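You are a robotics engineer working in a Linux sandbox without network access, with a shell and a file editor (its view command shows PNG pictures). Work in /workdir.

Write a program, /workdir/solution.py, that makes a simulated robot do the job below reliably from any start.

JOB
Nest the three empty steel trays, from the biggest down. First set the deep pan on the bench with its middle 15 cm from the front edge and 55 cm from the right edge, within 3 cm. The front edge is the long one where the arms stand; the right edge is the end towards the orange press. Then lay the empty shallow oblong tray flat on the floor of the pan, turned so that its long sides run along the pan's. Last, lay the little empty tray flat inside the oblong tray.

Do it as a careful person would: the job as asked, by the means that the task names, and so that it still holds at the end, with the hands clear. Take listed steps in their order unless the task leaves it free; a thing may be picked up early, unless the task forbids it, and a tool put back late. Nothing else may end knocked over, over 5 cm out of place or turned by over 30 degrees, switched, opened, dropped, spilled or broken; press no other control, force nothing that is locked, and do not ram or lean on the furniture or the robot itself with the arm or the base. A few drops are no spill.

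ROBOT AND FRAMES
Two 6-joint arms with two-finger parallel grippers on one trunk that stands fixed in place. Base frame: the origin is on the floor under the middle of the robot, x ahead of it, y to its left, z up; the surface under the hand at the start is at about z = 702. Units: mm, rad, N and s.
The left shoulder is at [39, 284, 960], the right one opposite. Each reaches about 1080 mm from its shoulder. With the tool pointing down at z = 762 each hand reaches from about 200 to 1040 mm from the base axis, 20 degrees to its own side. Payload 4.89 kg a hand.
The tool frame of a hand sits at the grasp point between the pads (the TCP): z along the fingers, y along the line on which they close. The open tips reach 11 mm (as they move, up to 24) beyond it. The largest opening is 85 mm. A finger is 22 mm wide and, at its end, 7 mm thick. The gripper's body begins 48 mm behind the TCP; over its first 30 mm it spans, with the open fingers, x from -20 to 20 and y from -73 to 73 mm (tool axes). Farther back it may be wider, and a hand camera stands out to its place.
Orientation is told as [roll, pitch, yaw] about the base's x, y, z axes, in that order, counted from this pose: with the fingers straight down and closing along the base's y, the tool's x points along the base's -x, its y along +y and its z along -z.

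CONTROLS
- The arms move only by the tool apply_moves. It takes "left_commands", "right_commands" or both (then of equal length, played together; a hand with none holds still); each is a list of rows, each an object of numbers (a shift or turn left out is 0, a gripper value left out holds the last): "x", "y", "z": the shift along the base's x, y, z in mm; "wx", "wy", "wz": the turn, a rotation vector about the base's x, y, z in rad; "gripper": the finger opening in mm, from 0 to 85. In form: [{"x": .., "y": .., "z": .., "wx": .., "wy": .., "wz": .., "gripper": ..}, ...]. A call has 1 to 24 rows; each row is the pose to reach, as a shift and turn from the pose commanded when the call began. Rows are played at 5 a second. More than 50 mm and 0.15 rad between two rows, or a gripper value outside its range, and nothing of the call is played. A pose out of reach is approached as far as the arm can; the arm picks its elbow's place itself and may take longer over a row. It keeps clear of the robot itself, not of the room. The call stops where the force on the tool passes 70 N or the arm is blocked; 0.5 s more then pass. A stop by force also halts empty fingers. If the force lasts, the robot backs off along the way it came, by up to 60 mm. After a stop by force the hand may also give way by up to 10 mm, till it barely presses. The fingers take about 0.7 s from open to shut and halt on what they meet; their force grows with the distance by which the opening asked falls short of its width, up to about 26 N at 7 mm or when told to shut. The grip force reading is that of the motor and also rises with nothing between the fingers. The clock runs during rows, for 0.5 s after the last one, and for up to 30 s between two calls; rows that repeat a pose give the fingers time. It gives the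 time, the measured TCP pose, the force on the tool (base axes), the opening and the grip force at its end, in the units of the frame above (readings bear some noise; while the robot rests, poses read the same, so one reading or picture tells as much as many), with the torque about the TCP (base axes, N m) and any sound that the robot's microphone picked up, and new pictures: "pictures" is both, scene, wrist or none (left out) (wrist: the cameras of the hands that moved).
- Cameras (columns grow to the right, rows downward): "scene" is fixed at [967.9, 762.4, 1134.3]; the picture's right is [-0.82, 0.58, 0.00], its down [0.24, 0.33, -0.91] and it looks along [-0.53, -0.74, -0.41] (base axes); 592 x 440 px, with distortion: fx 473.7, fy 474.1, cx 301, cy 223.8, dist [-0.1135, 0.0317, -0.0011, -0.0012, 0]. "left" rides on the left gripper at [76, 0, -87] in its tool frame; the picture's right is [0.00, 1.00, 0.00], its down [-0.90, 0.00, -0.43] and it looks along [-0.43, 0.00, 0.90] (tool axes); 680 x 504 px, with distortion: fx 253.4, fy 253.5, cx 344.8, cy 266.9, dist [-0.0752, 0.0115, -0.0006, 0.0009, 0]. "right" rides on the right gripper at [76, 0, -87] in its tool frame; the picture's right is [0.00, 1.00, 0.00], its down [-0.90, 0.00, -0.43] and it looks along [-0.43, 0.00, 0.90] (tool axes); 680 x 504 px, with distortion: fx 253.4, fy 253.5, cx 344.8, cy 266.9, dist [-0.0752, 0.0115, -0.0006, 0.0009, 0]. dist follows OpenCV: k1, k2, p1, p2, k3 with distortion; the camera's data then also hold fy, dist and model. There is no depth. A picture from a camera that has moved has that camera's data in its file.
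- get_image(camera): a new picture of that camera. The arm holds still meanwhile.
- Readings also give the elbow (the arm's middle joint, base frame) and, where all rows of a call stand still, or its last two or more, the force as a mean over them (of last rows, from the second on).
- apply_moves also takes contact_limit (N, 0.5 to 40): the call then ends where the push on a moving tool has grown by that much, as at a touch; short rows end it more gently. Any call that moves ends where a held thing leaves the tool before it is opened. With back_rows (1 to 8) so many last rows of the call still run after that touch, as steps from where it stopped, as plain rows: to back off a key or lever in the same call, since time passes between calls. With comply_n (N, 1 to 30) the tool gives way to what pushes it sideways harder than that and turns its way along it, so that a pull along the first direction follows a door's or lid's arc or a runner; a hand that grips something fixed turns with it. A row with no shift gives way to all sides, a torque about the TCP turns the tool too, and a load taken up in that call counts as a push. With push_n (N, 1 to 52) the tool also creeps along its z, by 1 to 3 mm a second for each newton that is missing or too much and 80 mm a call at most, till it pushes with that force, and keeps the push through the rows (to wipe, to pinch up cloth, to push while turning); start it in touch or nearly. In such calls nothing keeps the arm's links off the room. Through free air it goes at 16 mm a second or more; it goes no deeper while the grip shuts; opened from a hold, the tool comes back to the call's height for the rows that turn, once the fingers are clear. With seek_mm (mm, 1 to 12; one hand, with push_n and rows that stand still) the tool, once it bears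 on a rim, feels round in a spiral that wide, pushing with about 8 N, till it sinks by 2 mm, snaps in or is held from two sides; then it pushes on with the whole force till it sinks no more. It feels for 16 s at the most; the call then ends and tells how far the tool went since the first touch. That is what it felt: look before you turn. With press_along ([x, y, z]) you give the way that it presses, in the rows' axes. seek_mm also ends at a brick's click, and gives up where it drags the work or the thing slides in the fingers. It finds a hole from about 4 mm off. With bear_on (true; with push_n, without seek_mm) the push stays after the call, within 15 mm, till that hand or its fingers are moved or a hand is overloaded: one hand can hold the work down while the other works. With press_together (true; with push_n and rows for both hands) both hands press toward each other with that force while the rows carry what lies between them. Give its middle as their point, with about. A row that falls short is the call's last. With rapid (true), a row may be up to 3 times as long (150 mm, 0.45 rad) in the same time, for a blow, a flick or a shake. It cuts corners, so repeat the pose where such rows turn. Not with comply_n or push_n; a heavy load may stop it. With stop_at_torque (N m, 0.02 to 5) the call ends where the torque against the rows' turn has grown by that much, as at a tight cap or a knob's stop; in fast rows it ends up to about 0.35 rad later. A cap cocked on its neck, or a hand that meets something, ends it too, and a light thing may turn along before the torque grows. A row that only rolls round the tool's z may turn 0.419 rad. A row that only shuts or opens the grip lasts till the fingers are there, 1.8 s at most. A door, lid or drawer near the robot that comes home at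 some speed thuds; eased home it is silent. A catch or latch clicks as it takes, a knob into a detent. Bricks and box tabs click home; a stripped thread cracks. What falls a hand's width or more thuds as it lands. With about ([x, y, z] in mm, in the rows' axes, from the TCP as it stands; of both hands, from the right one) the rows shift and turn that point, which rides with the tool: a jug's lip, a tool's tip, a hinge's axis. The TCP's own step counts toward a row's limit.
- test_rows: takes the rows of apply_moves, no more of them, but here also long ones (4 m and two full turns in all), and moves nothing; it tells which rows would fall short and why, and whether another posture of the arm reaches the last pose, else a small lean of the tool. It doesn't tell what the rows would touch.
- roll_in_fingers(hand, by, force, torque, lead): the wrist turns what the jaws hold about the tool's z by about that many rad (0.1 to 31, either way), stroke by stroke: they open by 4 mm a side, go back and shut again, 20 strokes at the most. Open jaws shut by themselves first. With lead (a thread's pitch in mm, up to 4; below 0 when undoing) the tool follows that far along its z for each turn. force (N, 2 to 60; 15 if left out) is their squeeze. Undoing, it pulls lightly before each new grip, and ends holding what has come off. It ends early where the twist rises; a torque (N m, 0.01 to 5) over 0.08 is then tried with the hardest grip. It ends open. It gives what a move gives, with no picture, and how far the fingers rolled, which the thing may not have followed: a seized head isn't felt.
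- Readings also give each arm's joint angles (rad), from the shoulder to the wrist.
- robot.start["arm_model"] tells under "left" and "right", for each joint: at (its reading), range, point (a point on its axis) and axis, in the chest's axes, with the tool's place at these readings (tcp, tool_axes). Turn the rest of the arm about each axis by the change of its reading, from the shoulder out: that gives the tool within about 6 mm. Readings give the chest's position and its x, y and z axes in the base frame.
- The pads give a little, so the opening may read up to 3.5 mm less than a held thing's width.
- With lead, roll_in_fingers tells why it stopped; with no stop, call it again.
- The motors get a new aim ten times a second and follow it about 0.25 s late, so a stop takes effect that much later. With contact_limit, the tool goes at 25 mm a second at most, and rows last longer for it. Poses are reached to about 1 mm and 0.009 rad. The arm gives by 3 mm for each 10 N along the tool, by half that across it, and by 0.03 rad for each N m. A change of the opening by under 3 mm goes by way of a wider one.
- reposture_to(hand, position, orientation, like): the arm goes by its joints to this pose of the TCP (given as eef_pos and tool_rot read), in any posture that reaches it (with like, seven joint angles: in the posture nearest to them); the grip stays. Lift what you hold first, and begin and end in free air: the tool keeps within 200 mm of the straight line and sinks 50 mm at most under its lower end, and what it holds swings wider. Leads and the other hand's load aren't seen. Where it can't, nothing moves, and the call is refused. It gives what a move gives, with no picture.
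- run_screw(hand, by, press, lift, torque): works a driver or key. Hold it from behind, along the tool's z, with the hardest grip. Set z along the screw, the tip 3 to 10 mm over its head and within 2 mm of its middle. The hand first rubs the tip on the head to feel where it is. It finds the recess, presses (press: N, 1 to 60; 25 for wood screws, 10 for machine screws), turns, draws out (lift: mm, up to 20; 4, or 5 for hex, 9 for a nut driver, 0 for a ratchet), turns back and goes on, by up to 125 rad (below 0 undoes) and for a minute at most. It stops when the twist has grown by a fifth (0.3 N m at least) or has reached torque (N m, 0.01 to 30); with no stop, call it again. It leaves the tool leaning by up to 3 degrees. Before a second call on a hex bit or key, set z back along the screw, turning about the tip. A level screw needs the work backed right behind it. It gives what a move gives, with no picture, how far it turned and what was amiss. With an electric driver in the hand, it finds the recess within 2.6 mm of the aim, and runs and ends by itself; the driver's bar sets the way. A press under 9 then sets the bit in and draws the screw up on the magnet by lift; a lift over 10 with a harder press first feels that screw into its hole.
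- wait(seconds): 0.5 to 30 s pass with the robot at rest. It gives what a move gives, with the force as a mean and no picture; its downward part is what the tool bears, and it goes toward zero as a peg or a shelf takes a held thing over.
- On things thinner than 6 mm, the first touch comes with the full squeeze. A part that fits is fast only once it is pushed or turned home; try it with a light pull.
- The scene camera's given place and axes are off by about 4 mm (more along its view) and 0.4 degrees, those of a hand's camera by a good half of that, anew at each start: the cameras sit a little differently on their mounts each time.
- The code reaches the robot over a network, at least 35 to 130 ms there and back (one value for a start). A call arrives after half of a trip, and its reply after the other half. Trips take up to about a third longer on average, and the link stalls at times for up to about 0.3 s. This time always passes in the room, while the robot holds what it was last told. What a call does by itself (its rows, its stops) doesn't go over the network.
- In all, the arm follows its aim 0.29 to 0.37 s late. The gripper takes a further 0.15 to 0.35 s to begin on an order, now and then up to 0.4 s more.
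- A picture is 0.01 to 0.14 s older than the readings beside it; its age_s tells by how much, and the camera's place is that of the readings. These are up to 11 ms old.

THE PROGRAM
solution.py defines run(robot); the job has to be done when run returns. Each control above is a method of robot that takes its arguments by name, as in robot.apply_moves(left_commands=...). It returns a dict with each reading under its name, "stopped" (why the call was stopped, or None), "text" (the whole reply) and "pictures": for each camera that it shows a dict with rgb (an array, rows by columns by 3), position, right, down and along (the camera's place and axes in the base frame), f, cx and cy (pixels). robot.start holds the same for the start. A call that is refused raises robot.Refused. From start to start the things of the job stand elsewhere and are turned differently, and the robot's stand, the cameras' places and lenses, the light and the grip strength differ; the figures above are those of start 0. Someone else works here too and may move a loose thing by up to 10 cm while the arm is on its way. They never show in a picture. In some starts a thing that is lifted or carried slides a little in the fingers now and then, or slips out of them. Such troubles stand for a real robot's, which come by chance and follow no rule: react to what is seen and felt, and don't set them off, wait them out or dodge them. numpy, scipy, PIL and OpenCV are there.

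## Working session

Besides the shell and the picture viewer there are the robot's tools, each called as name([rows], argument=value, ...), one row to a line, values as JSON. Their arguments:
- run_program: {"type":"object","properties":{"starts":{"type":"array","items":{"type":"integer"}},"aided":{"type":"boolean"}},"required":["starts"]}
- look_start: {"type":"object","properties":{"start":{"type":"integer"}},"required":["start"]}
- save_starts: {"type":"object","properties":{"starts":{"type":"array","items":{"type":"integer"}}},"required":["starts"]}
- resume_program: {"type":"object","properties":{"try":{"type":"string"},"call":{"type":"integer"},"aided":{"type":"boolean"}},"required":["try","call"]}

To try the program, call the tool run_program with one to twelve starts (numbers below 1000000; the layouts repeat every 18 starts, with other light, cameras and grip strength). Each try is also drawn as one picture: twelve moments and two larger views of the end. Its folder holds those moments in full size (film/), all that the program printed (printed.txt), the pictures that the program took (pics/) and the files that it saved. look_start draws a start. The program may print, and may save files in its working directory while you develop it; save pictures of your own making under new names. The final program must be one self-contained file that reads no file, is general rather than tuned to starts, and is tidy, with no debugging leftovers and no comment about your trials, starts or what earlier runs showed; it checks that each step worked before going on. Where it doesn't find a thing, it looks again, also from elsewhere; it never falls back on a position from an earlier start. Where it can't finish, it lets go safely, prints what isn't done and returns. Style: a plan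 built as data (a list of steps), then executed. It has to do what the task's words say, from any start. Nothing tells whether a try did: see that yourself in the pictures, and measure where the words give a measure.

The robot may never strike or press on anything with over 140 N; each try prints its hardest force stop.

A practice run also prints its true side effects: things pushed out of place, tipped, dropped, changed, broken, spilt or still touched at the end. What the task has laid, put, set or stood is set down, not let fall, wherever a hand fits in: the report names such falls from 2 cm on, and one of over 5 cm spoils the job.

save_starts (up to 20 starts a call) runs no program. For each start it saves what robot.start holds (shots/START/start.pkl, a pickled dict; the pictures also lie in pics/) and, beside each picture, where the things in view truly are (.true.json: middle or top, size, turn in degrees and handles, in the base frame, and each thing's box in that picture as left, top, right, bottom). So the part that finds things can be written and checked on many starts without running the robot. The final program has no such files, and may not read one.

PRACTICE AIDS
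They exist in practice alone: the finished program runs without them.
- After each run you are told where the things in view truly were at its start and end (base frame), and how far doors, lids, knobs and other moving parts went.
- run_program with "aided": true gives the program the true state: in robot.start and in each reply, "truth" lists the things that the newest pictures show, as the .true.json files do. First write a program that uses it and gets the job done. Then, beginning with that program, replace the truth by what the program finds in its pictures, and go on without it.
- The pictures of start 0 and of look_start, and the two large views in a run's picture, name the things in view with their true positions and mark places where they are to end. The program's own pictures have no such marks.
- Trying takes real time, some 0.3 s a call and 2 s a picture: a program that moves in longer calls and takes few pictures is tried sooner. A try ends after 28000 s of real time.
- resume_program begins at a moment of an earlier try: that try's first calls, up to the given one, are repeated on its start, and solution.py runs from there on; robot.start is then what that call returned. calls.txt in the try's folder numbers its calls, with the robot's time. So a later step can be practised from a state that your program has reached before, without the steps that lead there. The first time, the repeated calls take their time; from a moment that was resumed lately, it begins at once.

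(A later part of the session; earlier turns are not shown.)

View /workdir/m0.png

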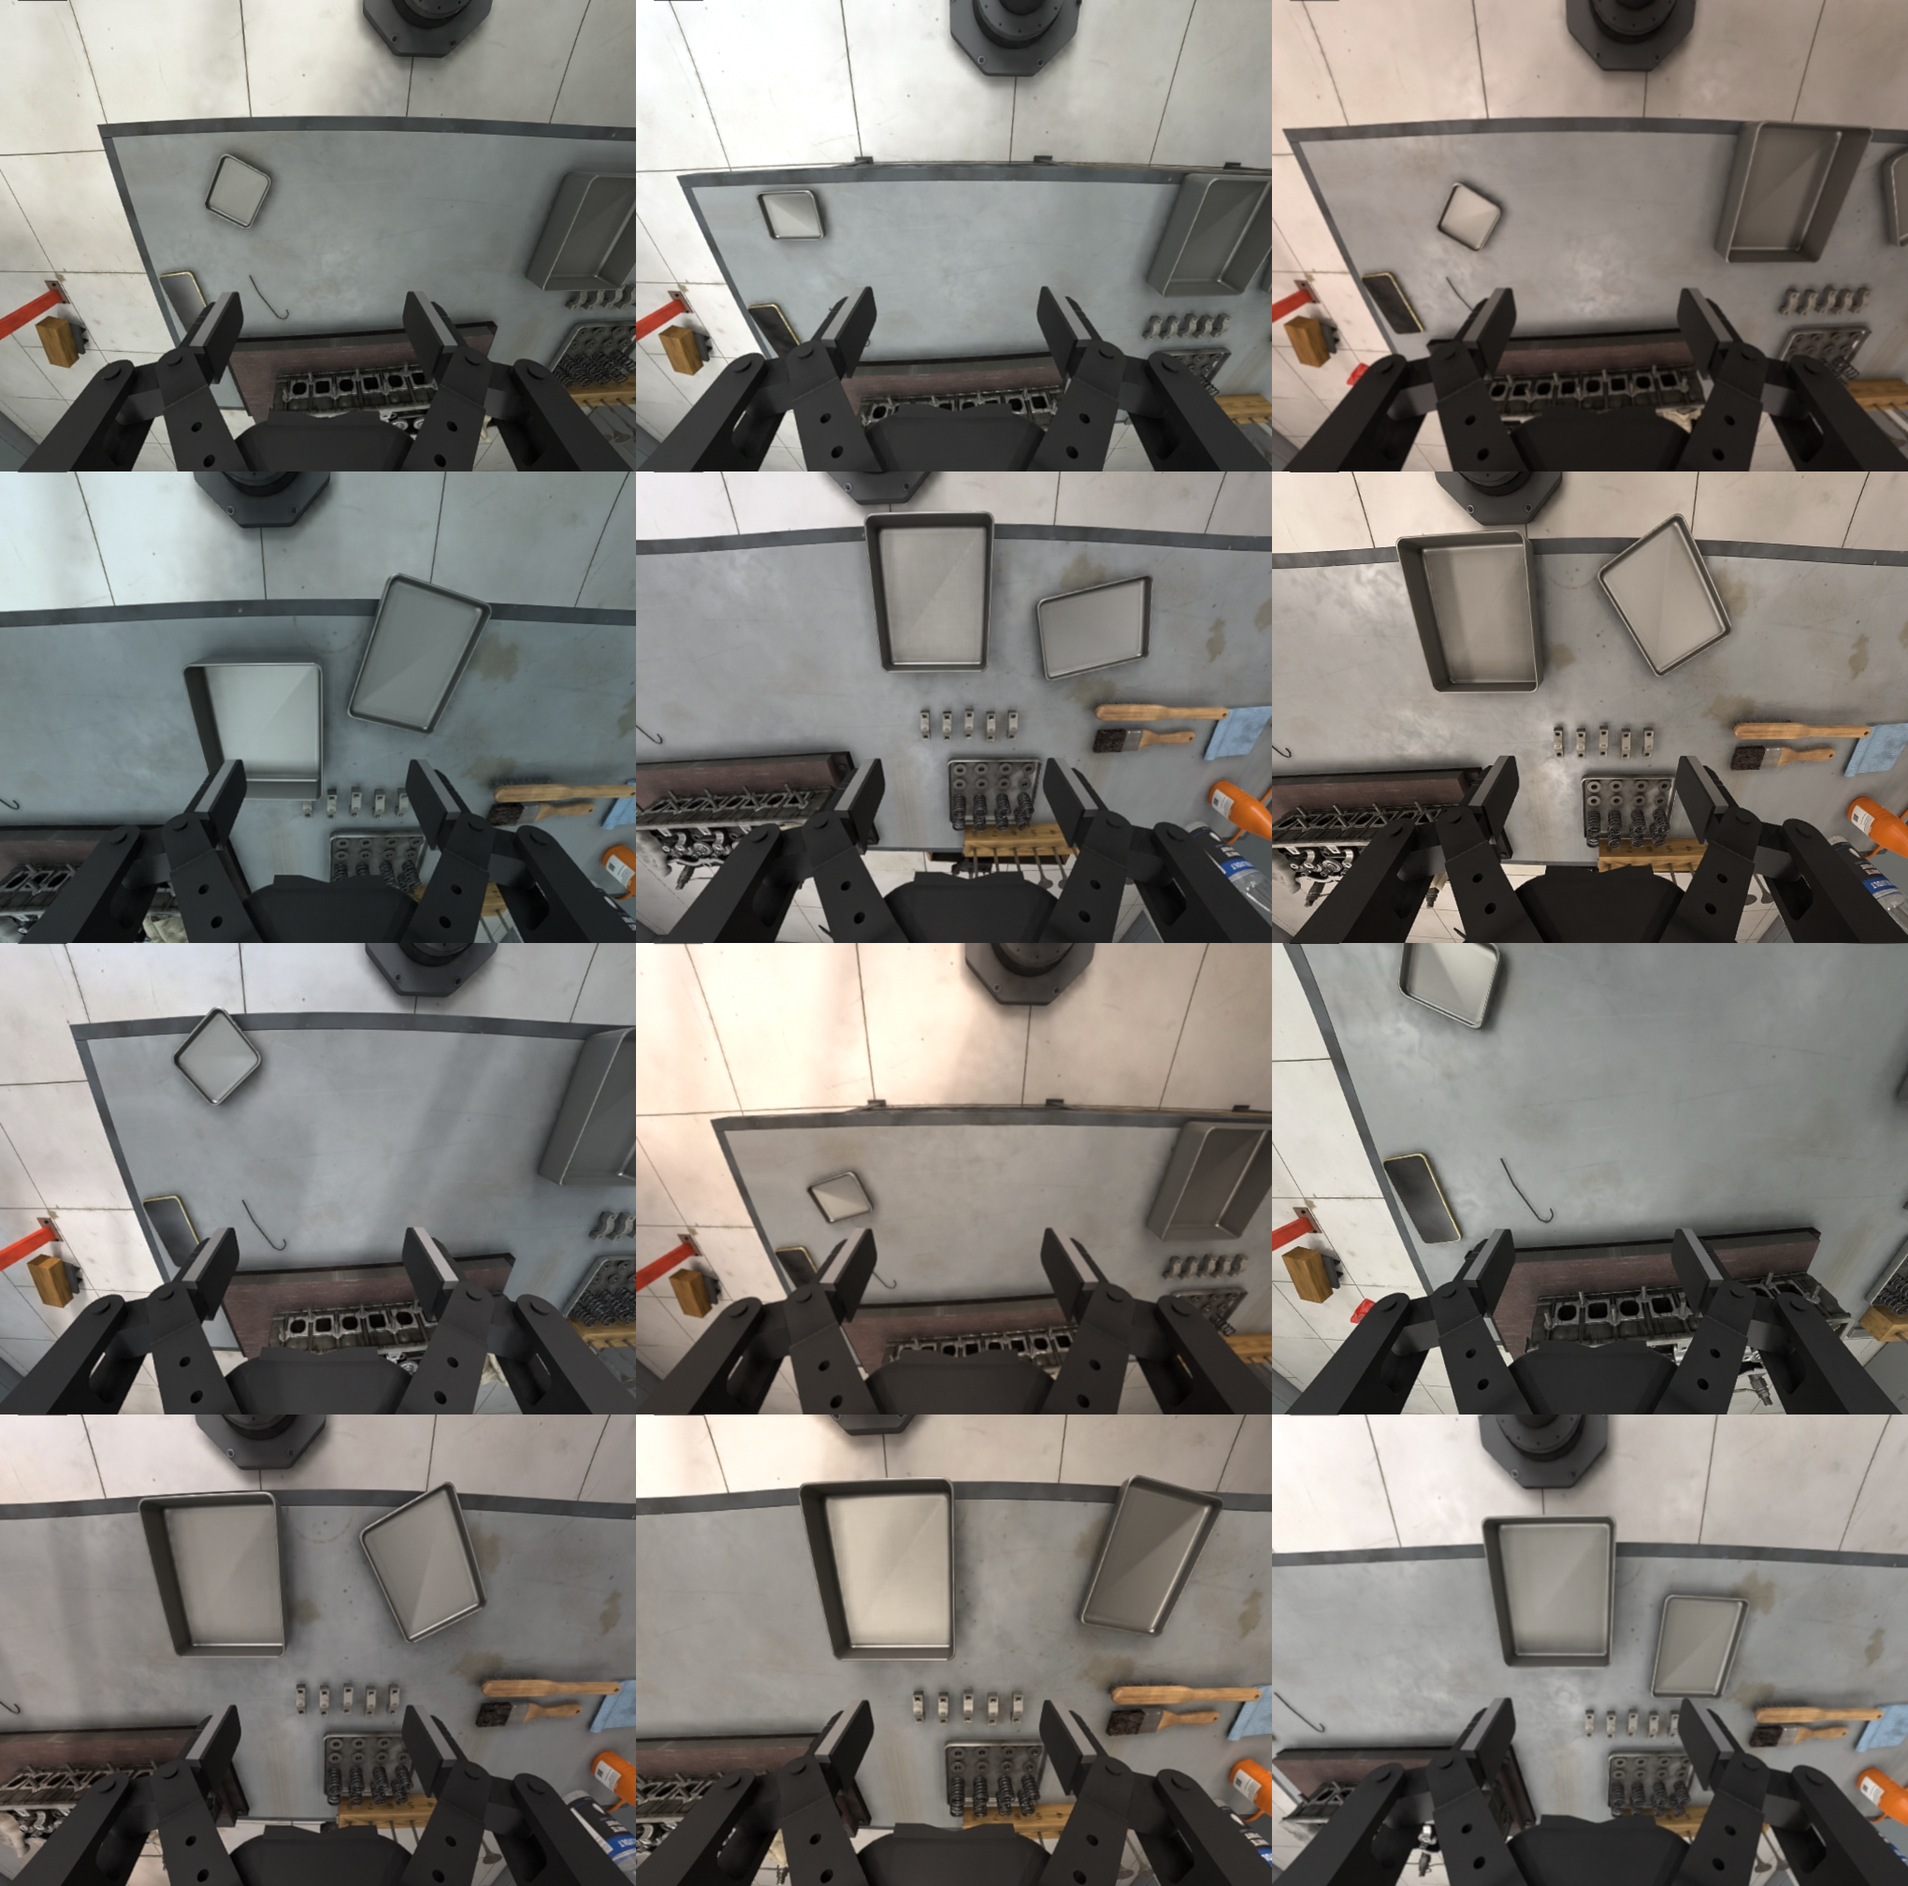

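```bash
cd /workdir; python3 -c "
from PIL import Image
a=Image.open('shots/4/pics/000_left.png').crop((160,30,640,270)).resize((1440,720),Image.BICUBIC)
b=Image.open('shots/0/pics/000_scene.png').crop((100,160,440,380)).resize((1020,660),Image.BICUBIC)
im=Image.new('RGB',(1440,1380)); im.paste(a,(0,0)); im.paste(b,(0,720)); im.paste(Image.open('shots/5/pics/000_right.png').crop((120,0,260,110)).resize((420,330),Image.BICUBIC),(1020,720)); im.save('z.png')"
cat > solution.py <<'E'
import numpy as np, pickle
from scipy.spatial.transform import Rotation as Rot
R0=np.diag([-1.,1,-1])
def toolR(yaw): return Rot.from_euler('z',yaw).as_matrix()@R0
class B:
    def __init__(s,robot):
        s.r=robot; s.last=robot.start; s.n=0; s.truth={}; s.note(robot.start)
    def note(s,rep,tag=''):
        s.last={**s.last,**rep}
        for t in rep.get('truth',[]) or []:
            if 'centre' in t: s.truth[t['name']]=t
        if rep.get('pictures'):
            pickle.dump(dict(rep),open(f'r{s.n:03d}_{tag}.pkl','wb')); s.n+=1
    def pose(s,h):
        return np.array(s.last[h+'_eef_pos']),Rot.from_euler('xyz',s.last[h+'_tool_rot']).as_matrix()@R0
    def move(s,h,p=None,R=None,g=None,step=40,hold=0,tag='',**kw):
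        p0,Ra=s.pose(h)
        d=np.zeros(3) if p is None else np.array(p)-p0
        w=np.zeros(3) if R is None else Rot.from_matrix(R@Ra.T).as_rotvec()
        n=int(max(1,np.ceil(np.linalg.norm(d)/step),np.ceil(np.linalg.norm(w)/0.14)))
        n=min(n,24-hold)
        rows=[]
        for i in list(range(1,n+1))+[n]*hold:
            r=dict(zip(['x','y','z','wx','wy','wz'],map(float,np.r_[d,w]*i/n)))
            if g is not None: r['gripper']=g
            rows.append(r)
        rep=s.r.apply_moves(**{h+'_commands':rows},**kw)
        s.note(rep,tag)
        L=s.last
        print(tag,h,L['time_s'],L[h+'_eef_pos'],L[h+'_tool_rot'],'F',L[h+'_contact_force'],'M',L[h+'_moment'],'w',L[h+'_grip_width'],L[h+'_gripper_force'],rep['stopped'])
        if rep.get('pictures'):
            for t in rep.get('truth',[]):
                if 'centre' in t and t['name'] in('wash pan','bolt tray','seal tray'): print('      ',t['name'],t['centre'],t['yaw'],t['tilt'],t['foot_top_z'])
        if rep['stopped']: print(rep['text'])
        return rep
def run(robot):
    b=B(robot)
    print(type(robot.start['truth']), [m for m in dir(robot) if not m.startswith('_')])
    strip=[t for t in robot.start['truth'] if t['name']=='bare front strip'][0]['top']
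    goal=np.array([strip[0]+20,strip[1]-170])
    def carry(h,name,half,ztip,zplace,dest,lift):
        t=b.truth[name]; yaw=np.radians((t['yaw']+90)%180-90)
        R=toolR(yaw); c=np.array(t['centre'])
        side=1 if h=='left' else -1
        p=c+R[:,1]*half*side
        b.move(h,[p[0],p[1],860],R,30,tag=name+' hover',pictures='wrist')
        b.move(h,[p[0],p[1],t['foot_top_z'][1]+40],R,30,tag=name+' near',pictures='wrist')
        b.move(h,[p[0],p[1],ztip+24],R,tag=name+' down',contact_limit=6,pictures='wrist')
        r=b.move(h,g=0,tag=name+' shut',pictures='both'); print(r['text'])
        b.move(h,[p[0],p[1],ztip+24+lift],R,step=15,hold=3,tag=name+' lift',pictures='both')
        R=toolR(0); p=np.r_[dest,0]+R[:,1]*half*side
        b.move(h,[p[0],p[1],ztip+24+lift],R,step=30,hold=3,tag=name+' carry',pictures='both')
        b.move(h,[p[0],p[1],ztip+24+zplace-8],R,step=5,contact_limit=6,tag=name+' place',pictures='both')
        b.move(h,g=10,tag=name+' open',pictures='both')
        b.move(h,[p[0],p[1],860],R,step=15,tag=name+' up',pictures='both')
    carry('left','wash pan',83.5,724,0,goal,30)
    carry('left','bolt tray',66,708,3,np.array(b.truth['wash pan']['centre'][:2])+[0,-6],75)
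    b.move('left',[580,300,950],tag='away')
    carry('right','seal tray',41,707,6,np.array(b.truth['bolt tray']['centre'][:2]),75)
E
```

```text
(no output)
```

View /workdir/z.png

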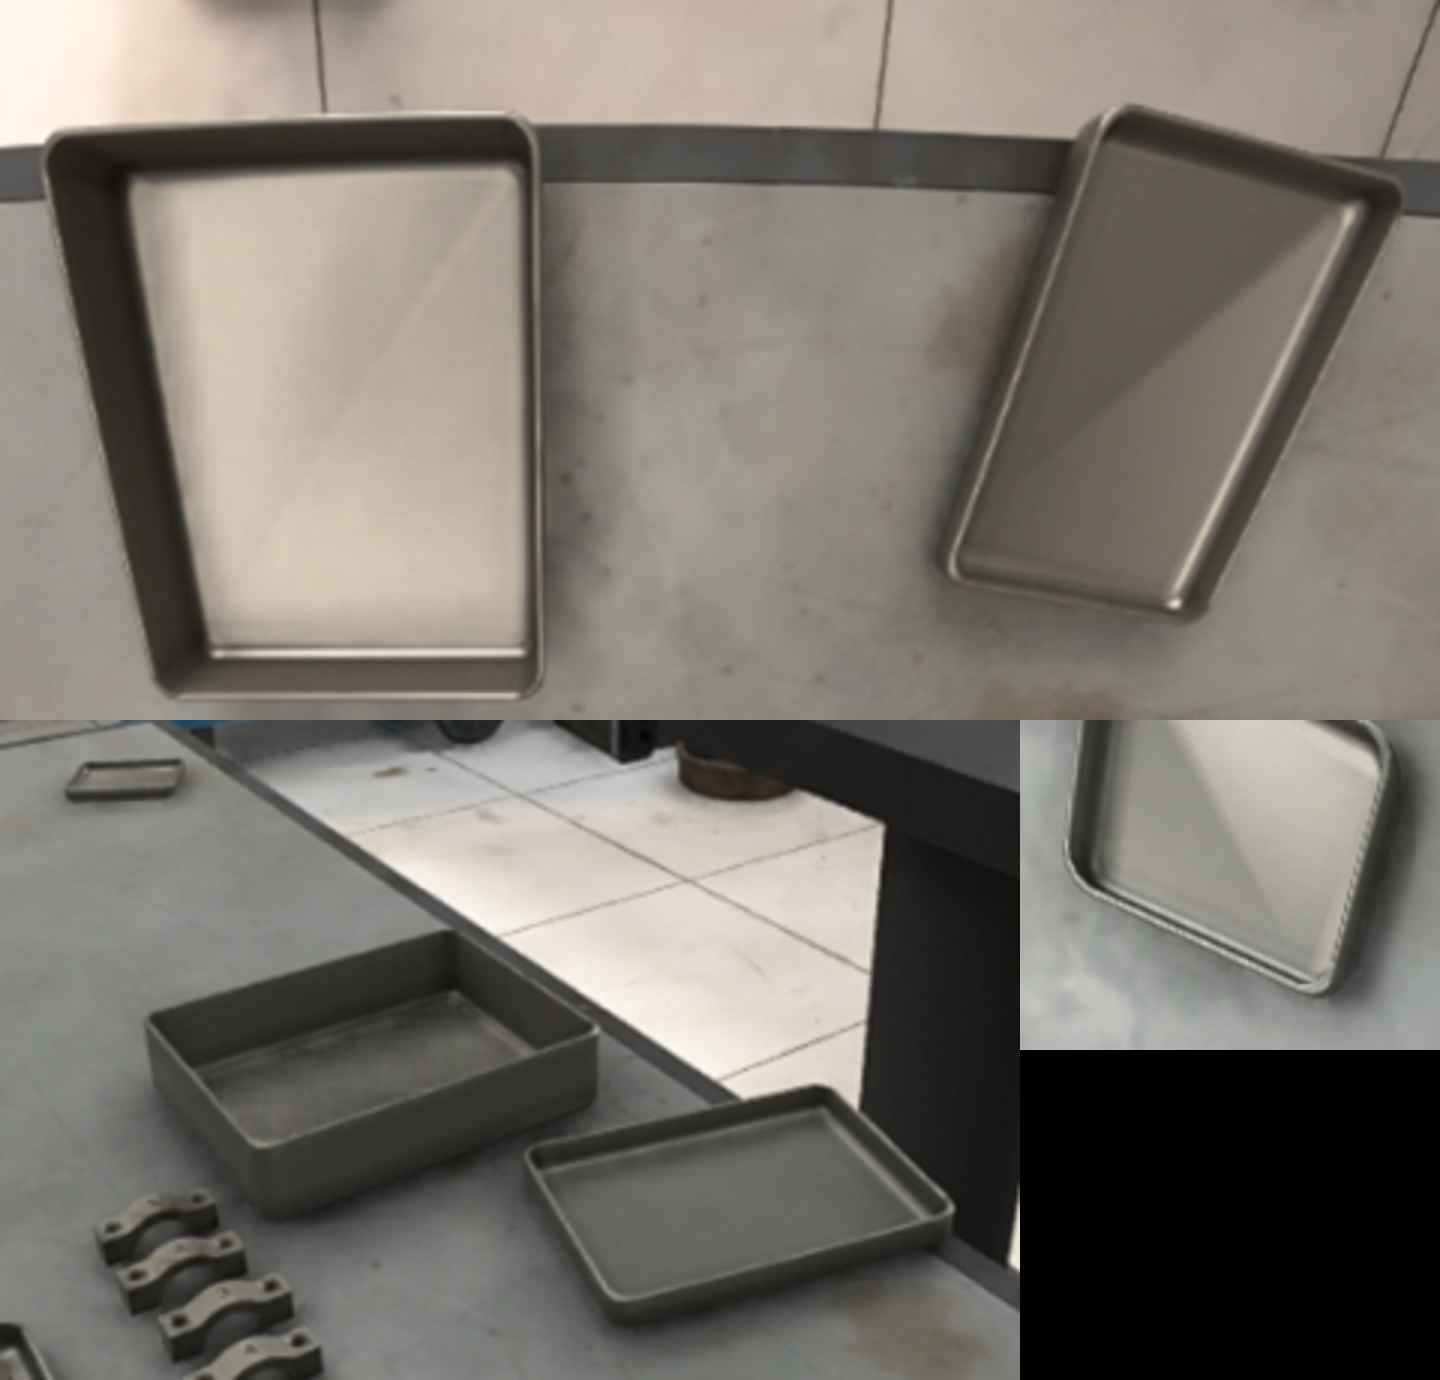

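run_program(starts=[0], aided=true)

```text
start 0: the program ran to its end; ended at 65 s after 28 calls; force stops 0; side effects: none; picture: runs/002_start0/film.png
truly, at the start (base frame, mm): wash pan middle [664.0, 117.0, 727.0], turned -180.0 degrees; bare front strip top [620.0, 0.0, 702.0], turned -180.0 degrees; bolt tray middle [567.0, 321.0, 712.0], turned -14.0 degrees; wash pan top [664.0, 117.0, 705.0], turned -180.0 degrees; seal tray middle [600.0, -507.0, 709.0], turned 150.0 degrees; bolt tray top [567.0, 321.0, 705.0], turned -14.0 degrees; cam bearing cap middle [815.0, 175.0, 713.0], turned 180.0 degrees; cam bearing cap middle [817.0, 217.0, 713.0], turned 179.0 degrees; cam bearing cap middle [813.0, 259.0, 713.0], turned 179.0 degrees; cam bearing cap middle [818.0, 301.0, 713.0], turned -179.0 degrees; cam bearing cap middle [815.0, 343.0, 713.0], turned -178.0 degrees; wire hook middle [810.0, -475.0, 704.0], turned -155.0 degrees; spring retainer middle [920.0, 242.0, 710.0], turned -180.0 degrees; spring retainer middle [918.0, 288.0, 710.0], turned -180.0 degrees; spring retainer middle [918.0, 340.0, 710.0], turned -180.0 degrees; spring retainer middle [960.0, 241.0, 710.0], turned -180.0 degrees
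truly, at the end (base frame, mm): wash pan middle [642.0, -171.0, 727.0], turned 180.0 degrees; bare front strip top [620.0, 0.0, 702.0], turned -180.0 degrees; bolt tray middle [643.0, -177.0, 716.0], turned 0.0 degrees; wash pan top [642.0, -171.0, 705.0], turned 180.0 degrees; seal tray middle [643.0, -179.0, 717.0], turned -180.0 degrees; bolt tray top [643.0, -177.0, 709.0], turned 0.0 degrees; cam bearing cap middle [813.0, 259.0, 713.0], turned 179.0 degrees; cam bearing cap middle [818.0, 301.0, 713.0], turned -179.0 degrees; cam bearing cap middle [815.0, 343.0, 713.0], turned -178.0 degrees; cam bearing cap middle [817.0, 217.0, 713.0], turned 179.0 degrees; wire hook middle [810.0, -475.0, 704.0], turned -155.0 degrees; cam bearing cap middle [815.0, 175.0, 713.0], turned 180.0 degrees; cream rag middle [1002.0, -71.0, 838.0]; cylinder head middle [1054.0, -235.0, 806.0], turned -174.0 degrees; spring retainer middle [918.0, 288.0, 710.0], turned -180.0 degrees; spring retainer middle [918.0, 340.0, 710.0], turned -180.0 degrees
 -171.0, 727.0] 180.0 0 [702.0, 752.0]
       bolt tray [643.0, -177.0, 716.0] 0.0 0 [706.0, 726.0]
       seal tray [598.0, -507.0, 783.0] 150.0 1 [775.0, 790.0]
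seal tray carry right 57.4 [642.1, -214.8, 803.6] [0.005, -0.002, -0.005] F [1.0, 0.0, -1.2] M [-0.02, -0.01, 0.02] w 3.2 21.9 None
       wash pan [642.0, -171.0, 727.0] 180.0 0 [702.0, 752.0]
       bolt tray [643.0, -177.0, 716.0] 0.0 0 [706.0, 726.0]
       seal tray [641.0, -174.0, 775.0] 180.0 4 [765.0, 785.0]
seal tray place right 61.0 [644.5, -219.7, 743.1] [0.005, 0.0, 0.003] F [0.2, 0.9, 1.8] M [0.01, 0.05, 0.0] w 2.7 21.7 stopped in row 15 (right hand): the force on the tool changed by as much as was asked; the commanded pose now lies on the row's line, as far along as the tool got
       wash pan [642.0, -171.0, 727.0] 180.0 0 [702.0, 752.0]
       bolt tray [643.0, -177.0, 716.0] 0.0 0 [706.0, 726.0]
       seal tray [643.0, -179.0, 717.0] -180.0 0 [710.0, 724.0]
time_s: 61.0
left_eef_pos: [580.9, 297.9, 950.7]
left_tool_rot: [-0.002, 0.0, 0.005]
left_contact_force: [-0.6, 0.7, 0.9]
left_moment: [0.01, 0.0, 0.0]
left_grip_width: 10.1
left_gripper_force: 0.0
left_joint angles: [-0.023, 0.173, 0.0, 1.894, 2.066, 1.569, -0.019]
left_elbow: [135.0, 414.2, 1379.1]
right_eef_pos: [644.5, -219.7, 743.1]
right_tool_rot: [0.005, 0.0, 0.003]
right_contact_force: [0.2, 0.9, 1.8]
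right_moment: [0.01, 0.05, 0.0]
right_grip_width: 2.7
right_gripper_force: 21.7
right_joint angles: [0.11, 0.665, 0.0, 1.815, 2.48, 1.566, 0.105]
right_elbow: [319.4, -379.8, 1294.3]
right joints allow a turn about the tool's z of: [2.793, -3.142]
chest position: [-0.0, 0.0, 959.9]
chest axes: [[1.0, 0.0, 0.0], [0.0, 1.0, 0.0], [0.0, 0.0, 1.0]]
stopped in row 15 (right hand): the force on the tool changed by as much as was asked; the commanded pose now lies on the row's line, as far along as the tool got
seal tray open right 62.3 [644.5, -219.7, 743.1] [-0.002, 0.005, 0.004] F [0.0, -0.1, 0.5] M [-0.01, 0.05, -0.02] w 9.9 0.0 None
       wash pan [642.0, -171.0, 727.0] 180.0 0 [702.0, 752.0]
       bolt tray [643.0, -177.0, 716.0] 0.0 0 [706.0, 726.0]
       seal tray [643.0, -179.0, 717.0] -180.0 0 [710.0, 724.0]
seal tray up right 64.7 [641.9, -216.9, 860.6] [-0.002, -0.003, -0.003] F [-1.2, 0.0, 0.5] M [0.0, 0.0, 0.0] w 9.9 0.1 None
       wash pan [642.0, -171.0, 727.0] 180.0 0 [702.0, 752.0]
       bolt tray [643.0, -177.0, 716.0] 0.0 0 [706.0, 726.0]
       seal tray [643.0, -179.0, 717.0] -180.0 0 [710.0, 724.0]
```

```bash
cd /workdir; ls runs/002_start0 runs/002_start0/pics | head -30; grep -E "^(wash|bolt|seal|away|<|      )" runs/002_start0/printed.txt | cut -c1-220 | awk '!s[$0]++'
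```

```text
runs/002_start0:
calls.txt
film
film.png
pics
printed.txt
r000_.pkl
r001_wash pan hover.pkl
r002_wash pan near.pkl
r003_wash pan down.pkl
r004_wash pan shut.pkl
r005_wash pan lift.pkl
r006_wash pan carry.pkl
r007_wash pan place.pkl
r008_wash pan open.pkl
r009_wash pan up.pkl
r010_bolt tray hover.pkl
r011_bolt tray near.pkl
r012_bolt tray down.pkl
r013_bolt tray shut.pkl
r014_bolt tray lift.pkl
r015_bolt tray carry.pkl
r016_bolt tray place.pkl
r017_bolt tray open.pkl
r018_bolt tray up.pkl
r019_seal tray hover.pkl
r020_seal tray near.pkl
r021_seal tray down.pkl
r022_seal tray shut.pkl
r023_seal tray lift.pkl
<class 'list'> ['Refused', 'start']
wash pan hover left 2.1 [663.4, 199.8, 860.3] [0.0, 0.002, 0.0] F [-0.3, -0.2, -0.3] M [0.03, -0.04, -0.03] w 30.1 0.1 None
       wash pan [664.0, 117.0, 727.0] -180.0 0 [702.0, 752.0]
       bolt tray [567.0, 321.0, 712.0] -14.0 0 [702.0, 722.0]
       seal tray [600.0, -507.0, 709.0] 150.0 0 [702.0, 716.0]
wash pan near left 3.2 [664.1, 202.6, 792.3] [0.0, 0.004, 0.0] F [1.0, 1.0, 0.5] M [-0.02, 0.02, -0.02] w 30.1 0.1 None
wash pan down left 5.8 [664.3, 198.5, 747.5] [-0.005, -0.005, 0.0] F [0.0, 0.1, -0.6] M [0.03, -0.03, 0.03] w 30.1 0.1 None
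wash pan shut left 7.3 [664.2, 198.6, 747.5] [0.0, -0.007, 0.0] F [0.5, 0.2, 1.6] M [-0.01, 0.28, -0.02] w 2.8 21.9 None
       wash pan [664.0, 115.0, 727.0] -180.0 0 [702.0, 752.0]
wash pan lift left 9.3 [662.4, 201.6, 778.0] [0.0, -0.002, 0.0] F [-0.3, 0.1, -5.2] M [0.48, -0.01, -0.01] w 3.2 21.7 None
       wash pan [662.0, 118.0, 753.0] 180.0 1 [725.0, 780.0]
wash pan carry left 12.7 [640.6, -87.3, 776.2] [0.0, 0.002, 0.0] F [0.1, 0.2, -4.8] M [0.46, -0.03, 0.0] w 3.2 21.5 None
       wash pan [640.0, -171.0, 751.0] -180.0 1 [723.0, 779.0]
wash pan place left 15.0 [642.2, -87.2, 750.6] [-0.012, -0.005, 0.0] F [1.1, 0.2, -3.0] M [0.2, -0.22, 0.0] w 2.5 21.8 stopped in row 8 (left hand): the force on the tool changed by as much as was asked; the commanded po
       wash pan [642.0, -171.0, 727.0] -180.0 0 [702.0, 752.0]
wash pan open left 16.8 [641.7, -87.1, 750.7] [0.0, -0.002, 0.0] F [-0.3, 0.2, -0.3] M [0.02, -0.02, 0.0] w 10.0 0.1 None
       wash pan [642.0, -171.0, 727.0] 180.0 0 [702.0, 752.0]
wash pan up left 19.1 [640.0, -86.6, 860.1] [0.0, -0.002, 0.0] F [-0.3, 0.5, -0.8] M [-0.01, -0.01, 0.04] w 10.0 0.0 None
bolt tray hover left 22.3 [582.7, 384.3, 861.1] [-0.005, 0.002, -0.241] F [-0.4, 0.7, -0.4] M [-0.04, 0.03, 0.04] w 29.9 0.1 None
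bolt tray near left 23.7 [582.3, 386.6, 762.3] [0.003, 0.004, -0.252] F [-0.7, 0.3, 0.4] M [-0.03, -0.02, 0.0] w 29.9 0.1 None
bolt tray down left 25.6 [583.3, 384.5, 732.3] [0.005, 0.002, -0.241] F [0.2, 1.0, 0.1] M [-0.01, 0.01, -0.01] w 29.9 0.1 None
bolt tray shut left 27.2 [583.2, 384.5, 732.3] [0.003, 0.0, -0.244] F [-1.0, -0.7, -0.2] M [-0.07, -0.19, -0.06] w 2.8 21.4 None
bolt tray lift left 29.5 [582.9, 385.0, 804.5] [0.003, 0.0, -0.243] F [-0.4, -0.3, -3.4] M [0.21, -0.04, -0.02] w 3.1 21.9 None
       bolt tray [567.0, 321.0, 782.0] -14.0 2 [770.0, 794.0]
bolt tray carry left 34.3 [641.8, -110.8, 811.0] [-0.007, -0.002, 0.005] F [-0.1, -0.1, -2.8] M [0.17, -0.02, 0.01] w 4.1 23.0 None
       bolt tray [642.0, -176.0, 778.0] 0.0 7 [759.0, 797.0]
bolt tray place left 38.1 [643.0, -111.2, 741.0] [-0.007, -0.002, -0.004] F [0.0, -0.1, -2.1] M [0.02, -0.01, -0.04] w 2.8 21.7 stopped in row 16 (left hand): the force on the tool changed by as much as was asked; the co
       bolt tray [643.0, -177.0, 716.0] 0.0 0 [706.0, 726.0]
bolt tray open left 39.5 [642.8, -111.1, 741.0] [0.0, 0.002, -0.004] F [0.2, -0.1, 0.2] M [0.05, -0.04, 0.0] w 10.1 0.1 None
bolt tray up left 41.9 [641.8, -110.2, 858.9] [-0.002, 0.0, 0.005] F [-0.2, -0.1, -1.0] M [0.01, 0.04, -0.02] w 10.1 0.0 None
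away left 44.8 [580.7, 298.2, 950.8] [-0.005, -0.001, 0.005] F [-0.4, 0.6, 0.3] M [0.01, -0.01, -0.01] w 10.1 0.1 None
seal tray hover right 46.8 [578.6, -543.3, 860.2] [0.004, -0.004, -0.522] F [-0.2, -0.9, -0.5] M [0.02, 0.01, 0.0] w 30.0 0.1 None
seal tray near right 48.1 [579.6, -542.3, 756.1] [-0.007, 0.003, -0.522] F [0.0, -0.6, -0.4] M [0.01, 0.02, -0.03] w 30.0 0.1 None
seal tray down right 49.9 [580.5, -542.9, 731.5] [0.002, 0.002, -0.522] F [0.0, -0.7, -1.5] M [-0.01, 0.02, 0.0] w 30.0 0.1 None
seal tray shut right 51.2 [580.4, -542.8, 731.4] [0.002, 0.002, -0.529] F [-0.8, -0.4, 1.1] M [-0.03, 0.02, -0.02] w 2.5 21.8 None
       seal tray [601.0, -507.0, 709.0] 150.0 0 [702.0, 716.0]
seal tray lift right 53.6 [578.6, -542.8, 805.8] [-0.002, 0.0, -0.518] F [0.1, -0.6, -1.8] M [-0.04, 0.04, -0.04] w 2.5 21.5 None
       seal tray [598.0, -507.0, 783.0] 150.0 1 [775.0, 790.0]
seal tray carry right 57.4 [642.1, -214.8, 803.6] [0.005, -0.002, -0.005] F [1.0, 0.0, -1.2] M [-0.02, -0.01, 0.02] w 3.2 21.9 None
       seal tray [641.0, -174.0, 775.0] 180.0 4 [765.0, 785.0]
seal tray place right 61.0 [644.5, -219.7, 743.1] [0.005, 0.0, 0.003] F [0.2, 0.9, 1.8] M [0.01, 0.05, 0.0] w 2.7 21.7 stopped in row 15 (right hand): the force on the tool changed by as much as was asked; the commanded 
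       seal tray [643.0, -179.0, 717.0] -180.0 0 [710.0, 724.0]
seal tray open right 62.3 [644.5, -219.7, 743.1] [-0.002, 0.005, 0.004] F [0.0, -0.1, 0.5] M [-0.01, 0.05, -0.02] w 9.9 0.0 None
seal tray up right 64.7 [641.9, -216.9, 860.6] [-0.002, -0.003, -0.003] F [-1.2, 0.0, 0.5] M [0.0, 0.0, 0.0] w 9.9 0.1 None
```

View /workdir/runs/002_start0/film.png

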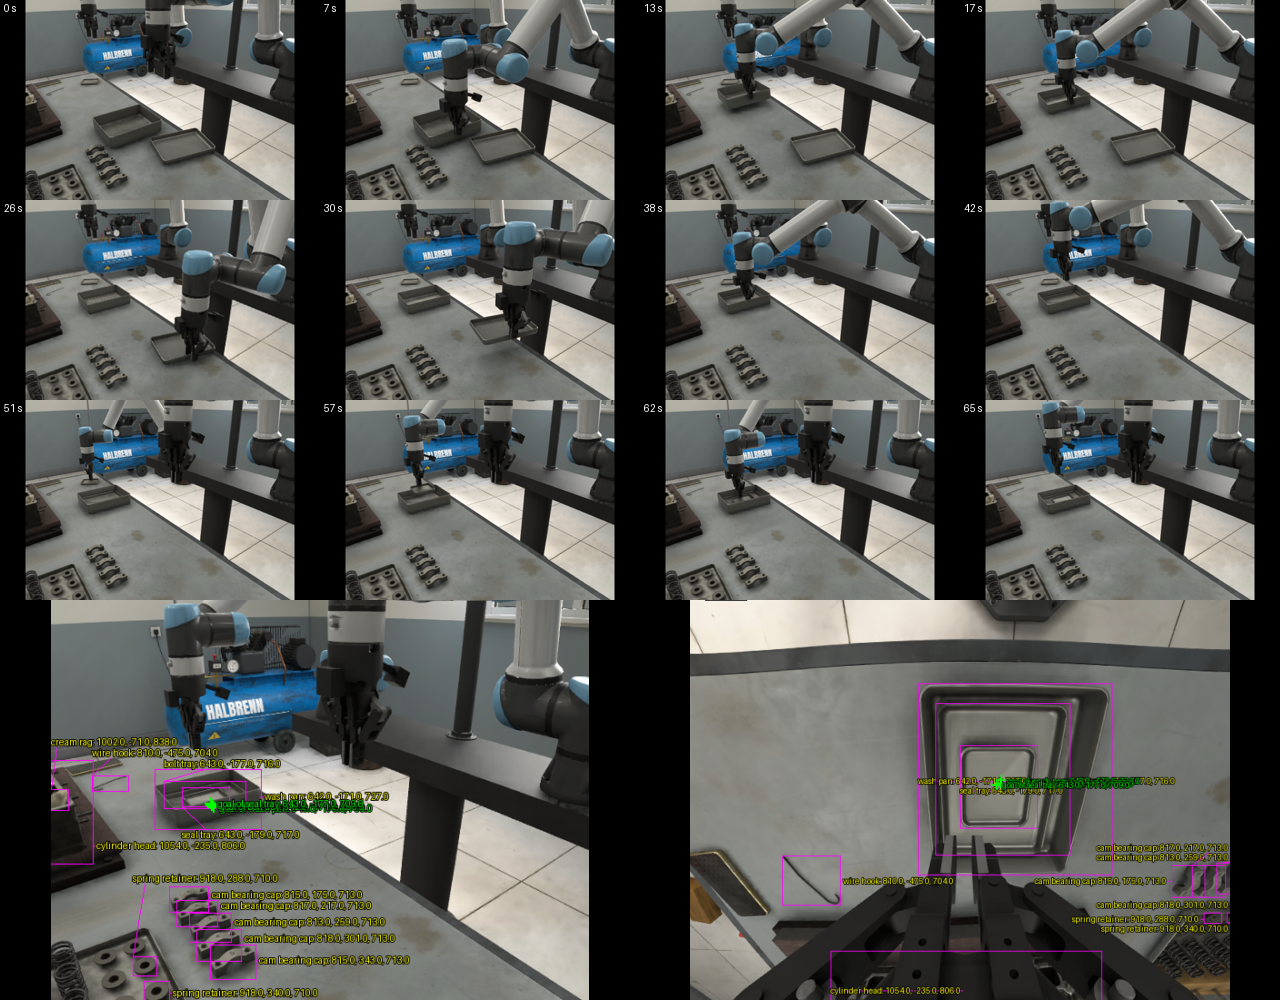

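```bash
cd /workdir; cat > mont.py <<'E'
import numpy as np, cv2
def mont(ims,out,cols=3,scale=1.0,labels=None):
    ims=[cv2.resize(i,None,fx=scale,fy=scale,interpolation=cv2.INTER_AREA) if scale!=1 else i for i in ims]
    h=max(i.shape[0] for i in ims); w=max(i.shape[1] for i in ims)
    M=np.zeros((h*((len(ims)+cols-1)//cols),w*cols,3),np.uint8)
    for k,i in enumerate(ims):
        i=np.ascontiguousarray(i if i.ndim==3 else np.dstack([i]*3)).copy()
        if labels: cv2.putText(i,str(labels[k]),(4,14),0,0.45,(255,255,0),1)
        M[(k//cols)*h:(k//cols)*h+i.shape[0],(k%cols)*w:(k%cols)*w+i.shape[1]]=i
    cv2.imwrite(out,M[...,::-1])
E
python3 -c "
import pickle,glob
from mont import mont
fs=sorted(glob.glob('runs/002_start0/r*.pkl'))
sel=[1,2,6,10,11,14,15,16,18,20,23,24]
ims=[]
for i in sel:
    r=pickle.load(open(fs[i],'rb')); h='left' if i<19 else 'right'
    ims.append(r['pictures'][h]['rgb'])
mont(ims,'z.png',3,0.8,[fs[i][16:] for i in sel])
print(r.keys())
"
```

```text
dict_keys(['stopped', 'text', 'time_s', 'left_eef_pos', 'left_tool_rot', 'left_contact_force', 'left_mean force', 'left_moment', 'left_grip_width', 'left_gripper_force', 'left_joint angles', 'left_elbow', 'right_eef_pos', 'right_tool_rot', 'right_contact_force', 'right_mean force', 'right_moment', 'right_grip_width', 'right_gripper_force', 'right_joint angles', 'right_elbow', "right joints allow a turn about the tool's z of", 'chest position', 'chest axes', 'truth', 'pictures'])
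```

View /workdir/z.png

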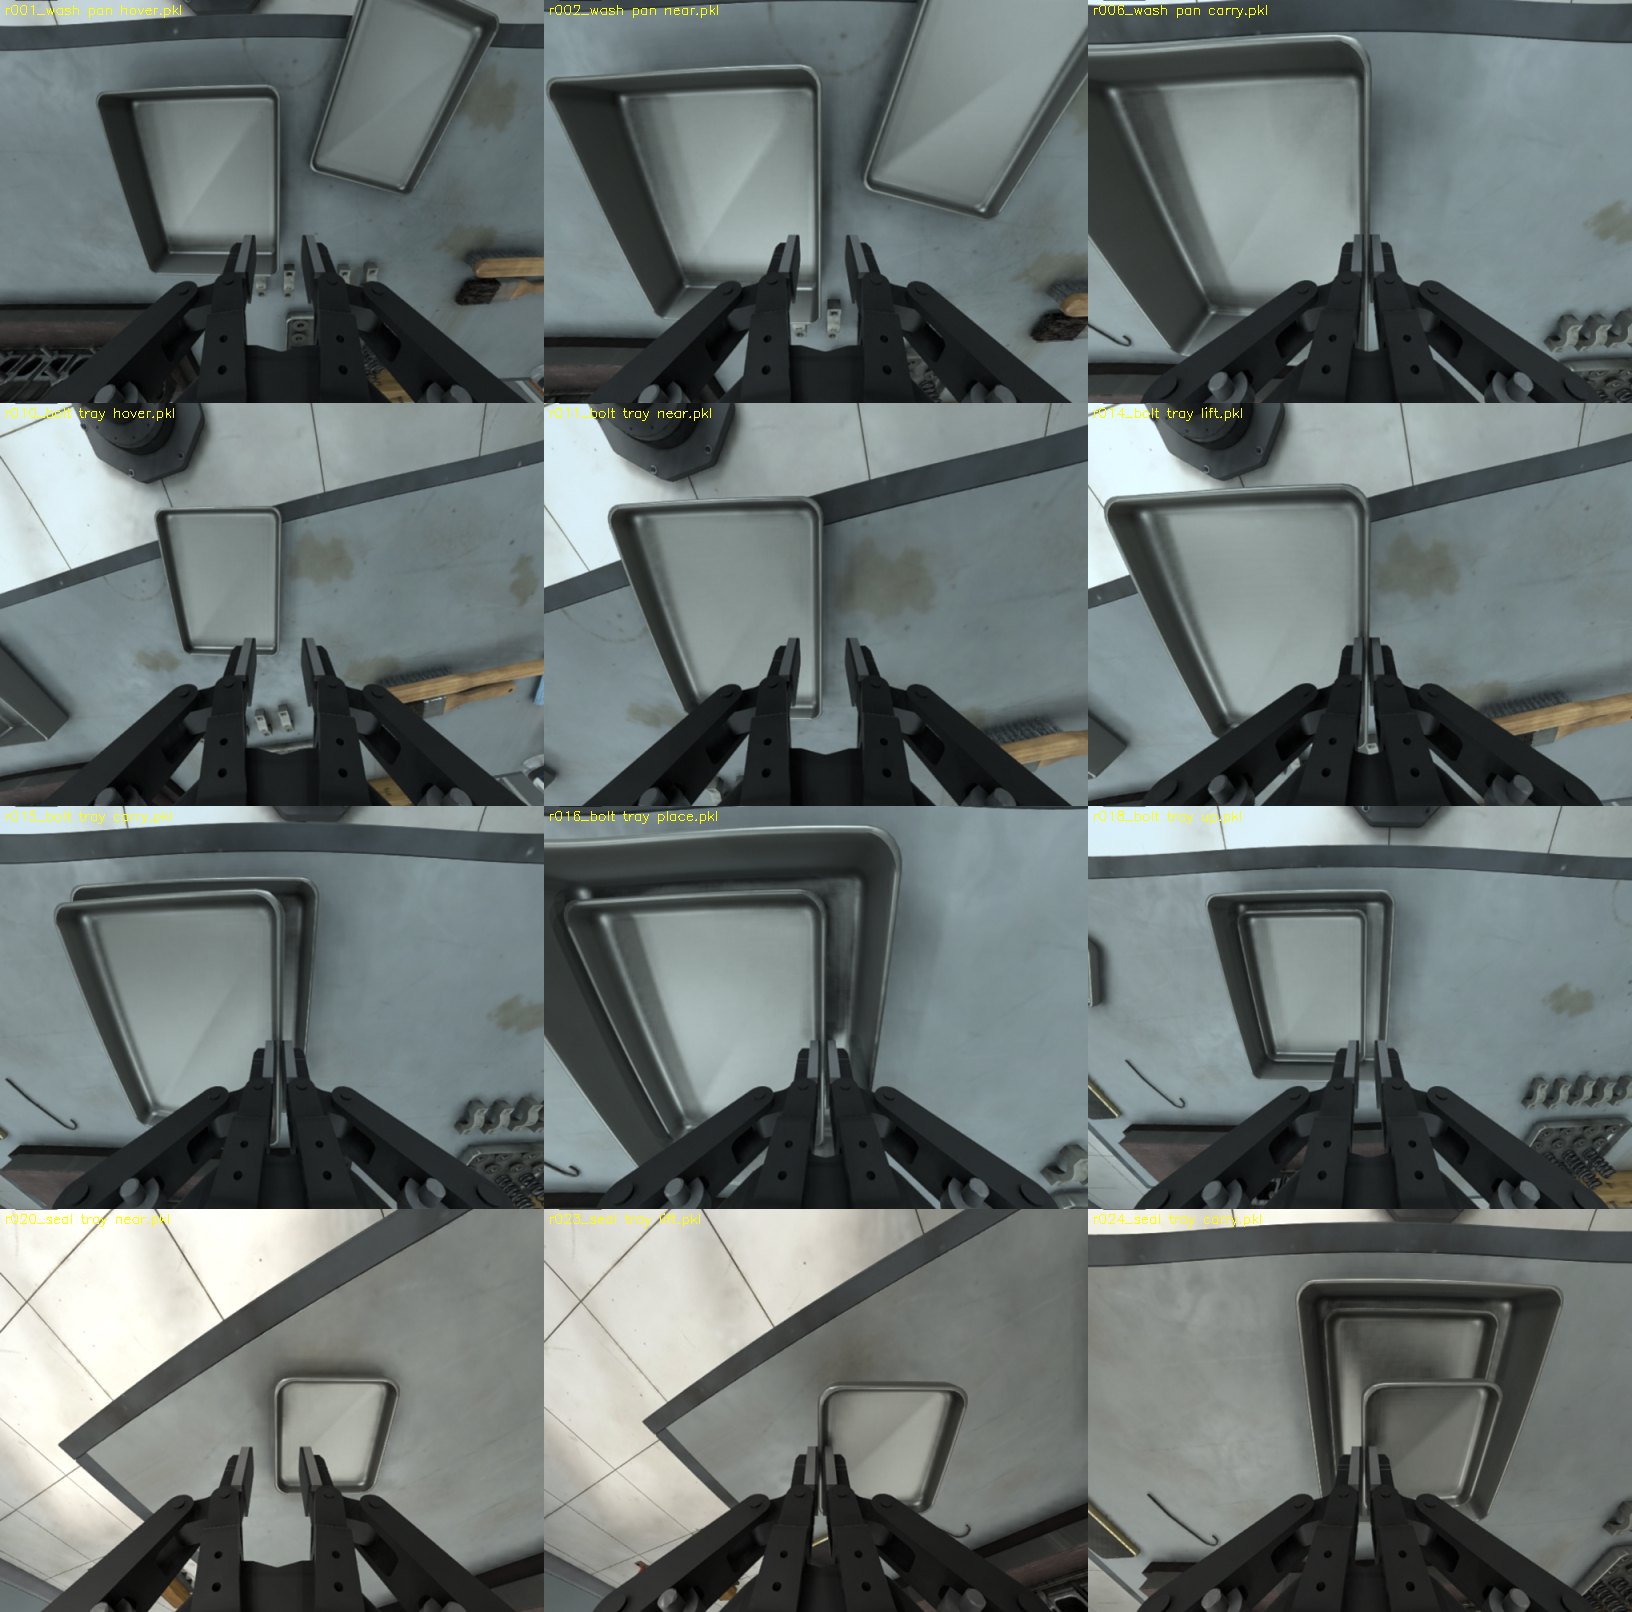

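```bash
cd /workdir; cat > solution.py <<'E'
import numpy as np, pickle
from scipy.spatial.transform import Rotation as Rot
R0=np.diag([-1.,1,-1])
NAMES=('wash pan','bolt tray','seal tray')
def toolR(yaw): return Rot.from_euler('z',yaw).as_matrix()@R0
class B:
    def __init__(s,robot):
        s.r=robot; s.last=robot.start; s.n=0; s.truth={}; s.note(robot.start,'start')
        s.cmd={h:s.pose(h) for h in('left','right')}
    def note(s,rep,tag=''):
        s.last={**s.last,**rep}
        for t in rep.get('truth',[]) or []:
            if 'centre' in t and t['name'] in NAMES:
                if s.truth.get(t['name'],{}).get('centre')!=t['centre'] or s.truth[t['name']]['tilt']!=t['tilt']:
                    print('      ',t['name'],t['centre'],t['yaw'],t['tilt'],t['foot_top_z'])
                s.truth[t['name']]=t
        if rep.get('pictures'):
            pickle.dump(dict(rep),open(f'r{s.n:03d}_{tag.replace(" ","_")}.pkl','wb')); s.n+=1
    def pose(s,h):
        return np.array(s.last[h+'_eef_pos']),Rot.from_euler('xyz',s.last[h+'_tool_rot']).as_matrix()@R0
    def move(s,h,p=None,R=None,g=None,step=40,hold=0,tag='',**kw):
        p0,Ra=s.cmd[h]
        p=p0 if p is None else np.array(p,float); R=Ra if R is None else R
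        d=p-p0
        w=Rot.from_matrix(R@Ra.T).as_rotvec()
        n=int(max(1,np.ceil(np.linalg.norm(d)/step),np.ceil(np.linalg.norm(w)/0.14)))
        n=min(n,24-hold)
        rows=[]
        for i in list(range(1,n+1))+[n]*hold:
            r=dict(zip(['x','y','z','wx','wy','wz'],map(float,np.r_[d,w]*i/n)))
            if g is not None: r['gripper']=g
            rows.append(r)
        rep=s.r.apply_moves(**{h+'_commands':rows},**kw)
        L=rep
        print(tag,h,L['time_s'],L[h+'_eef_pos'],'err',np.round(np.array(L[h+'_eef_pos'])-p,1),L[h+'_tool_rot'],'F',L[h+'_contact_force'],'M',L[h+'_moment'],'w',L[h+'_grip_width'],L[h+'_gripper_force'],(rep['stopped'] or '')[:150])
        extra=[l for l in rep['text'].split('\n') if not l.startswith(('left','right','chest','time','stopped'))]
        if extra: print('   TEXT',extra)
        s.note(rep,tag)
        s.cmd[h]=s.pose(h) if rep['stopped'] else (p,R)
        return rep
def run(robot):
    b=B(robot)
    strip=[t for t in robot.start['truth'] if t['name']=='bare front strip'][0]['top']
    goal=np.array([strip[0]+20,strip[1]-170])
    b.move('right',[620,-400,1020],toolR(0),85,tag='survey',pictures='wrist')
    b.move('left',[620,280,1020],toolR(0),85,tag='survey',pictures='wrist')
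    def carry(h,name,half,ztip,zplace,destf,lift):
      for attempt in range(3):
        side=1 if h=='left' else -1
        def grip():
            t=b.truth[name]; yaw=np.radians((t['yaw']+90)%180-90)
            R=toolR(yaw); c=np.array(t['centre'])
            return c+R[:,1]*half*side,R,c
        p,R,c=grip()
        b.move(h,[c[0]-20*R[0,0],c[1]-20*R[1,0],880],R,85,tag=name+' hover',pictures='wrist')
        for k in range(3):
            p,R,c=grip()
            b.move(h,[p[0],p[1],b.truth[name]['foot_top_z'][1]+45],R,24,tag=name+' near',pictures='wrist')
            if np.linalg.norm(grip()[0]-p)<3: break
        b.move(h,[p[0],p[1],ztip+24],R,tag=name+' down',contact_limit=6,pictures='wrist')
        r=b.move(h,g=0,tag=name+' shut')
        r=b.move(h,[p[0],p[1],ztip+24+20],R,step=10,hold=3,tag=name+' lift',pictures='wrist')
        if r[h+'_grip_width']>1.5:
            r=b.move(h,[p[0],p[1],ztip+24+lift],R,step=15,hold=3,tag=name+' lift2',pictures='wrist')
        if r[h+'_grip_width']>1.5:
            R=toolR(0); p=np.r_[destf(),0]+R[:,1]*half*side
            r=b.move(h,[p[0],p[1],ztip+24+lift],R,step=30,hold=3,tag=name+' carry',pictures='wrist')
        if r[h+'_grip_width']<1.5:
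            b.move(h,b.cmd[h][0]*[1,1,0]+[0,0,950],g=85,tag='lost',pictures='both'); continue
        if np.linalg.norm((np.r_[destf(),0]+R[:,1]*half*side-p))>3:
            p=np.r_[destf(),0]+R[:,1]*half*side
            r=b.move(h,[p[0],p[1],ztip+24+lift],R,step=30,hold=3,tag=name+' carry',pictures='wrist')
        b.move(h,[p[0],p[1],ztip+24+zplace-3],R,step=5,contact_limit=6,tag=name+' place',pictures='wrist')
        b.move(h,g=10,tag=name+' open')
        b.move(h,[p[0],p[1],800],R,step=15,tag=name+' up')
        b.move(h,np.r_[destf()+[20,0],890],R,85,tag=name+' check',pictures='wrist')
        return
    carry('left','wash pan',83.5,722,0,lambda:goal,30)
    carry('left','bolt tray',66,707,4,lambda:np.array(b.truth['wash pan']['centre'][:2])+[0,-6],75)
    b.move('left',[580,300,950],tag='away',g=0)
    carry('right','seal tray',41,707,8,lambda:np.array(b.truth['bolt tray']['centre'][:2]),75)
    b.move('left',[strip[0],strip[1]+200,740],tag='pre')
    b.move('left',[strip[0],strip[1]+200,715],step=1,contact_limit=4,tag='touch')
    b.move('left',[strip[0],strip[1]+200,800],tag='pre')
E
```

```text
(no output)
```

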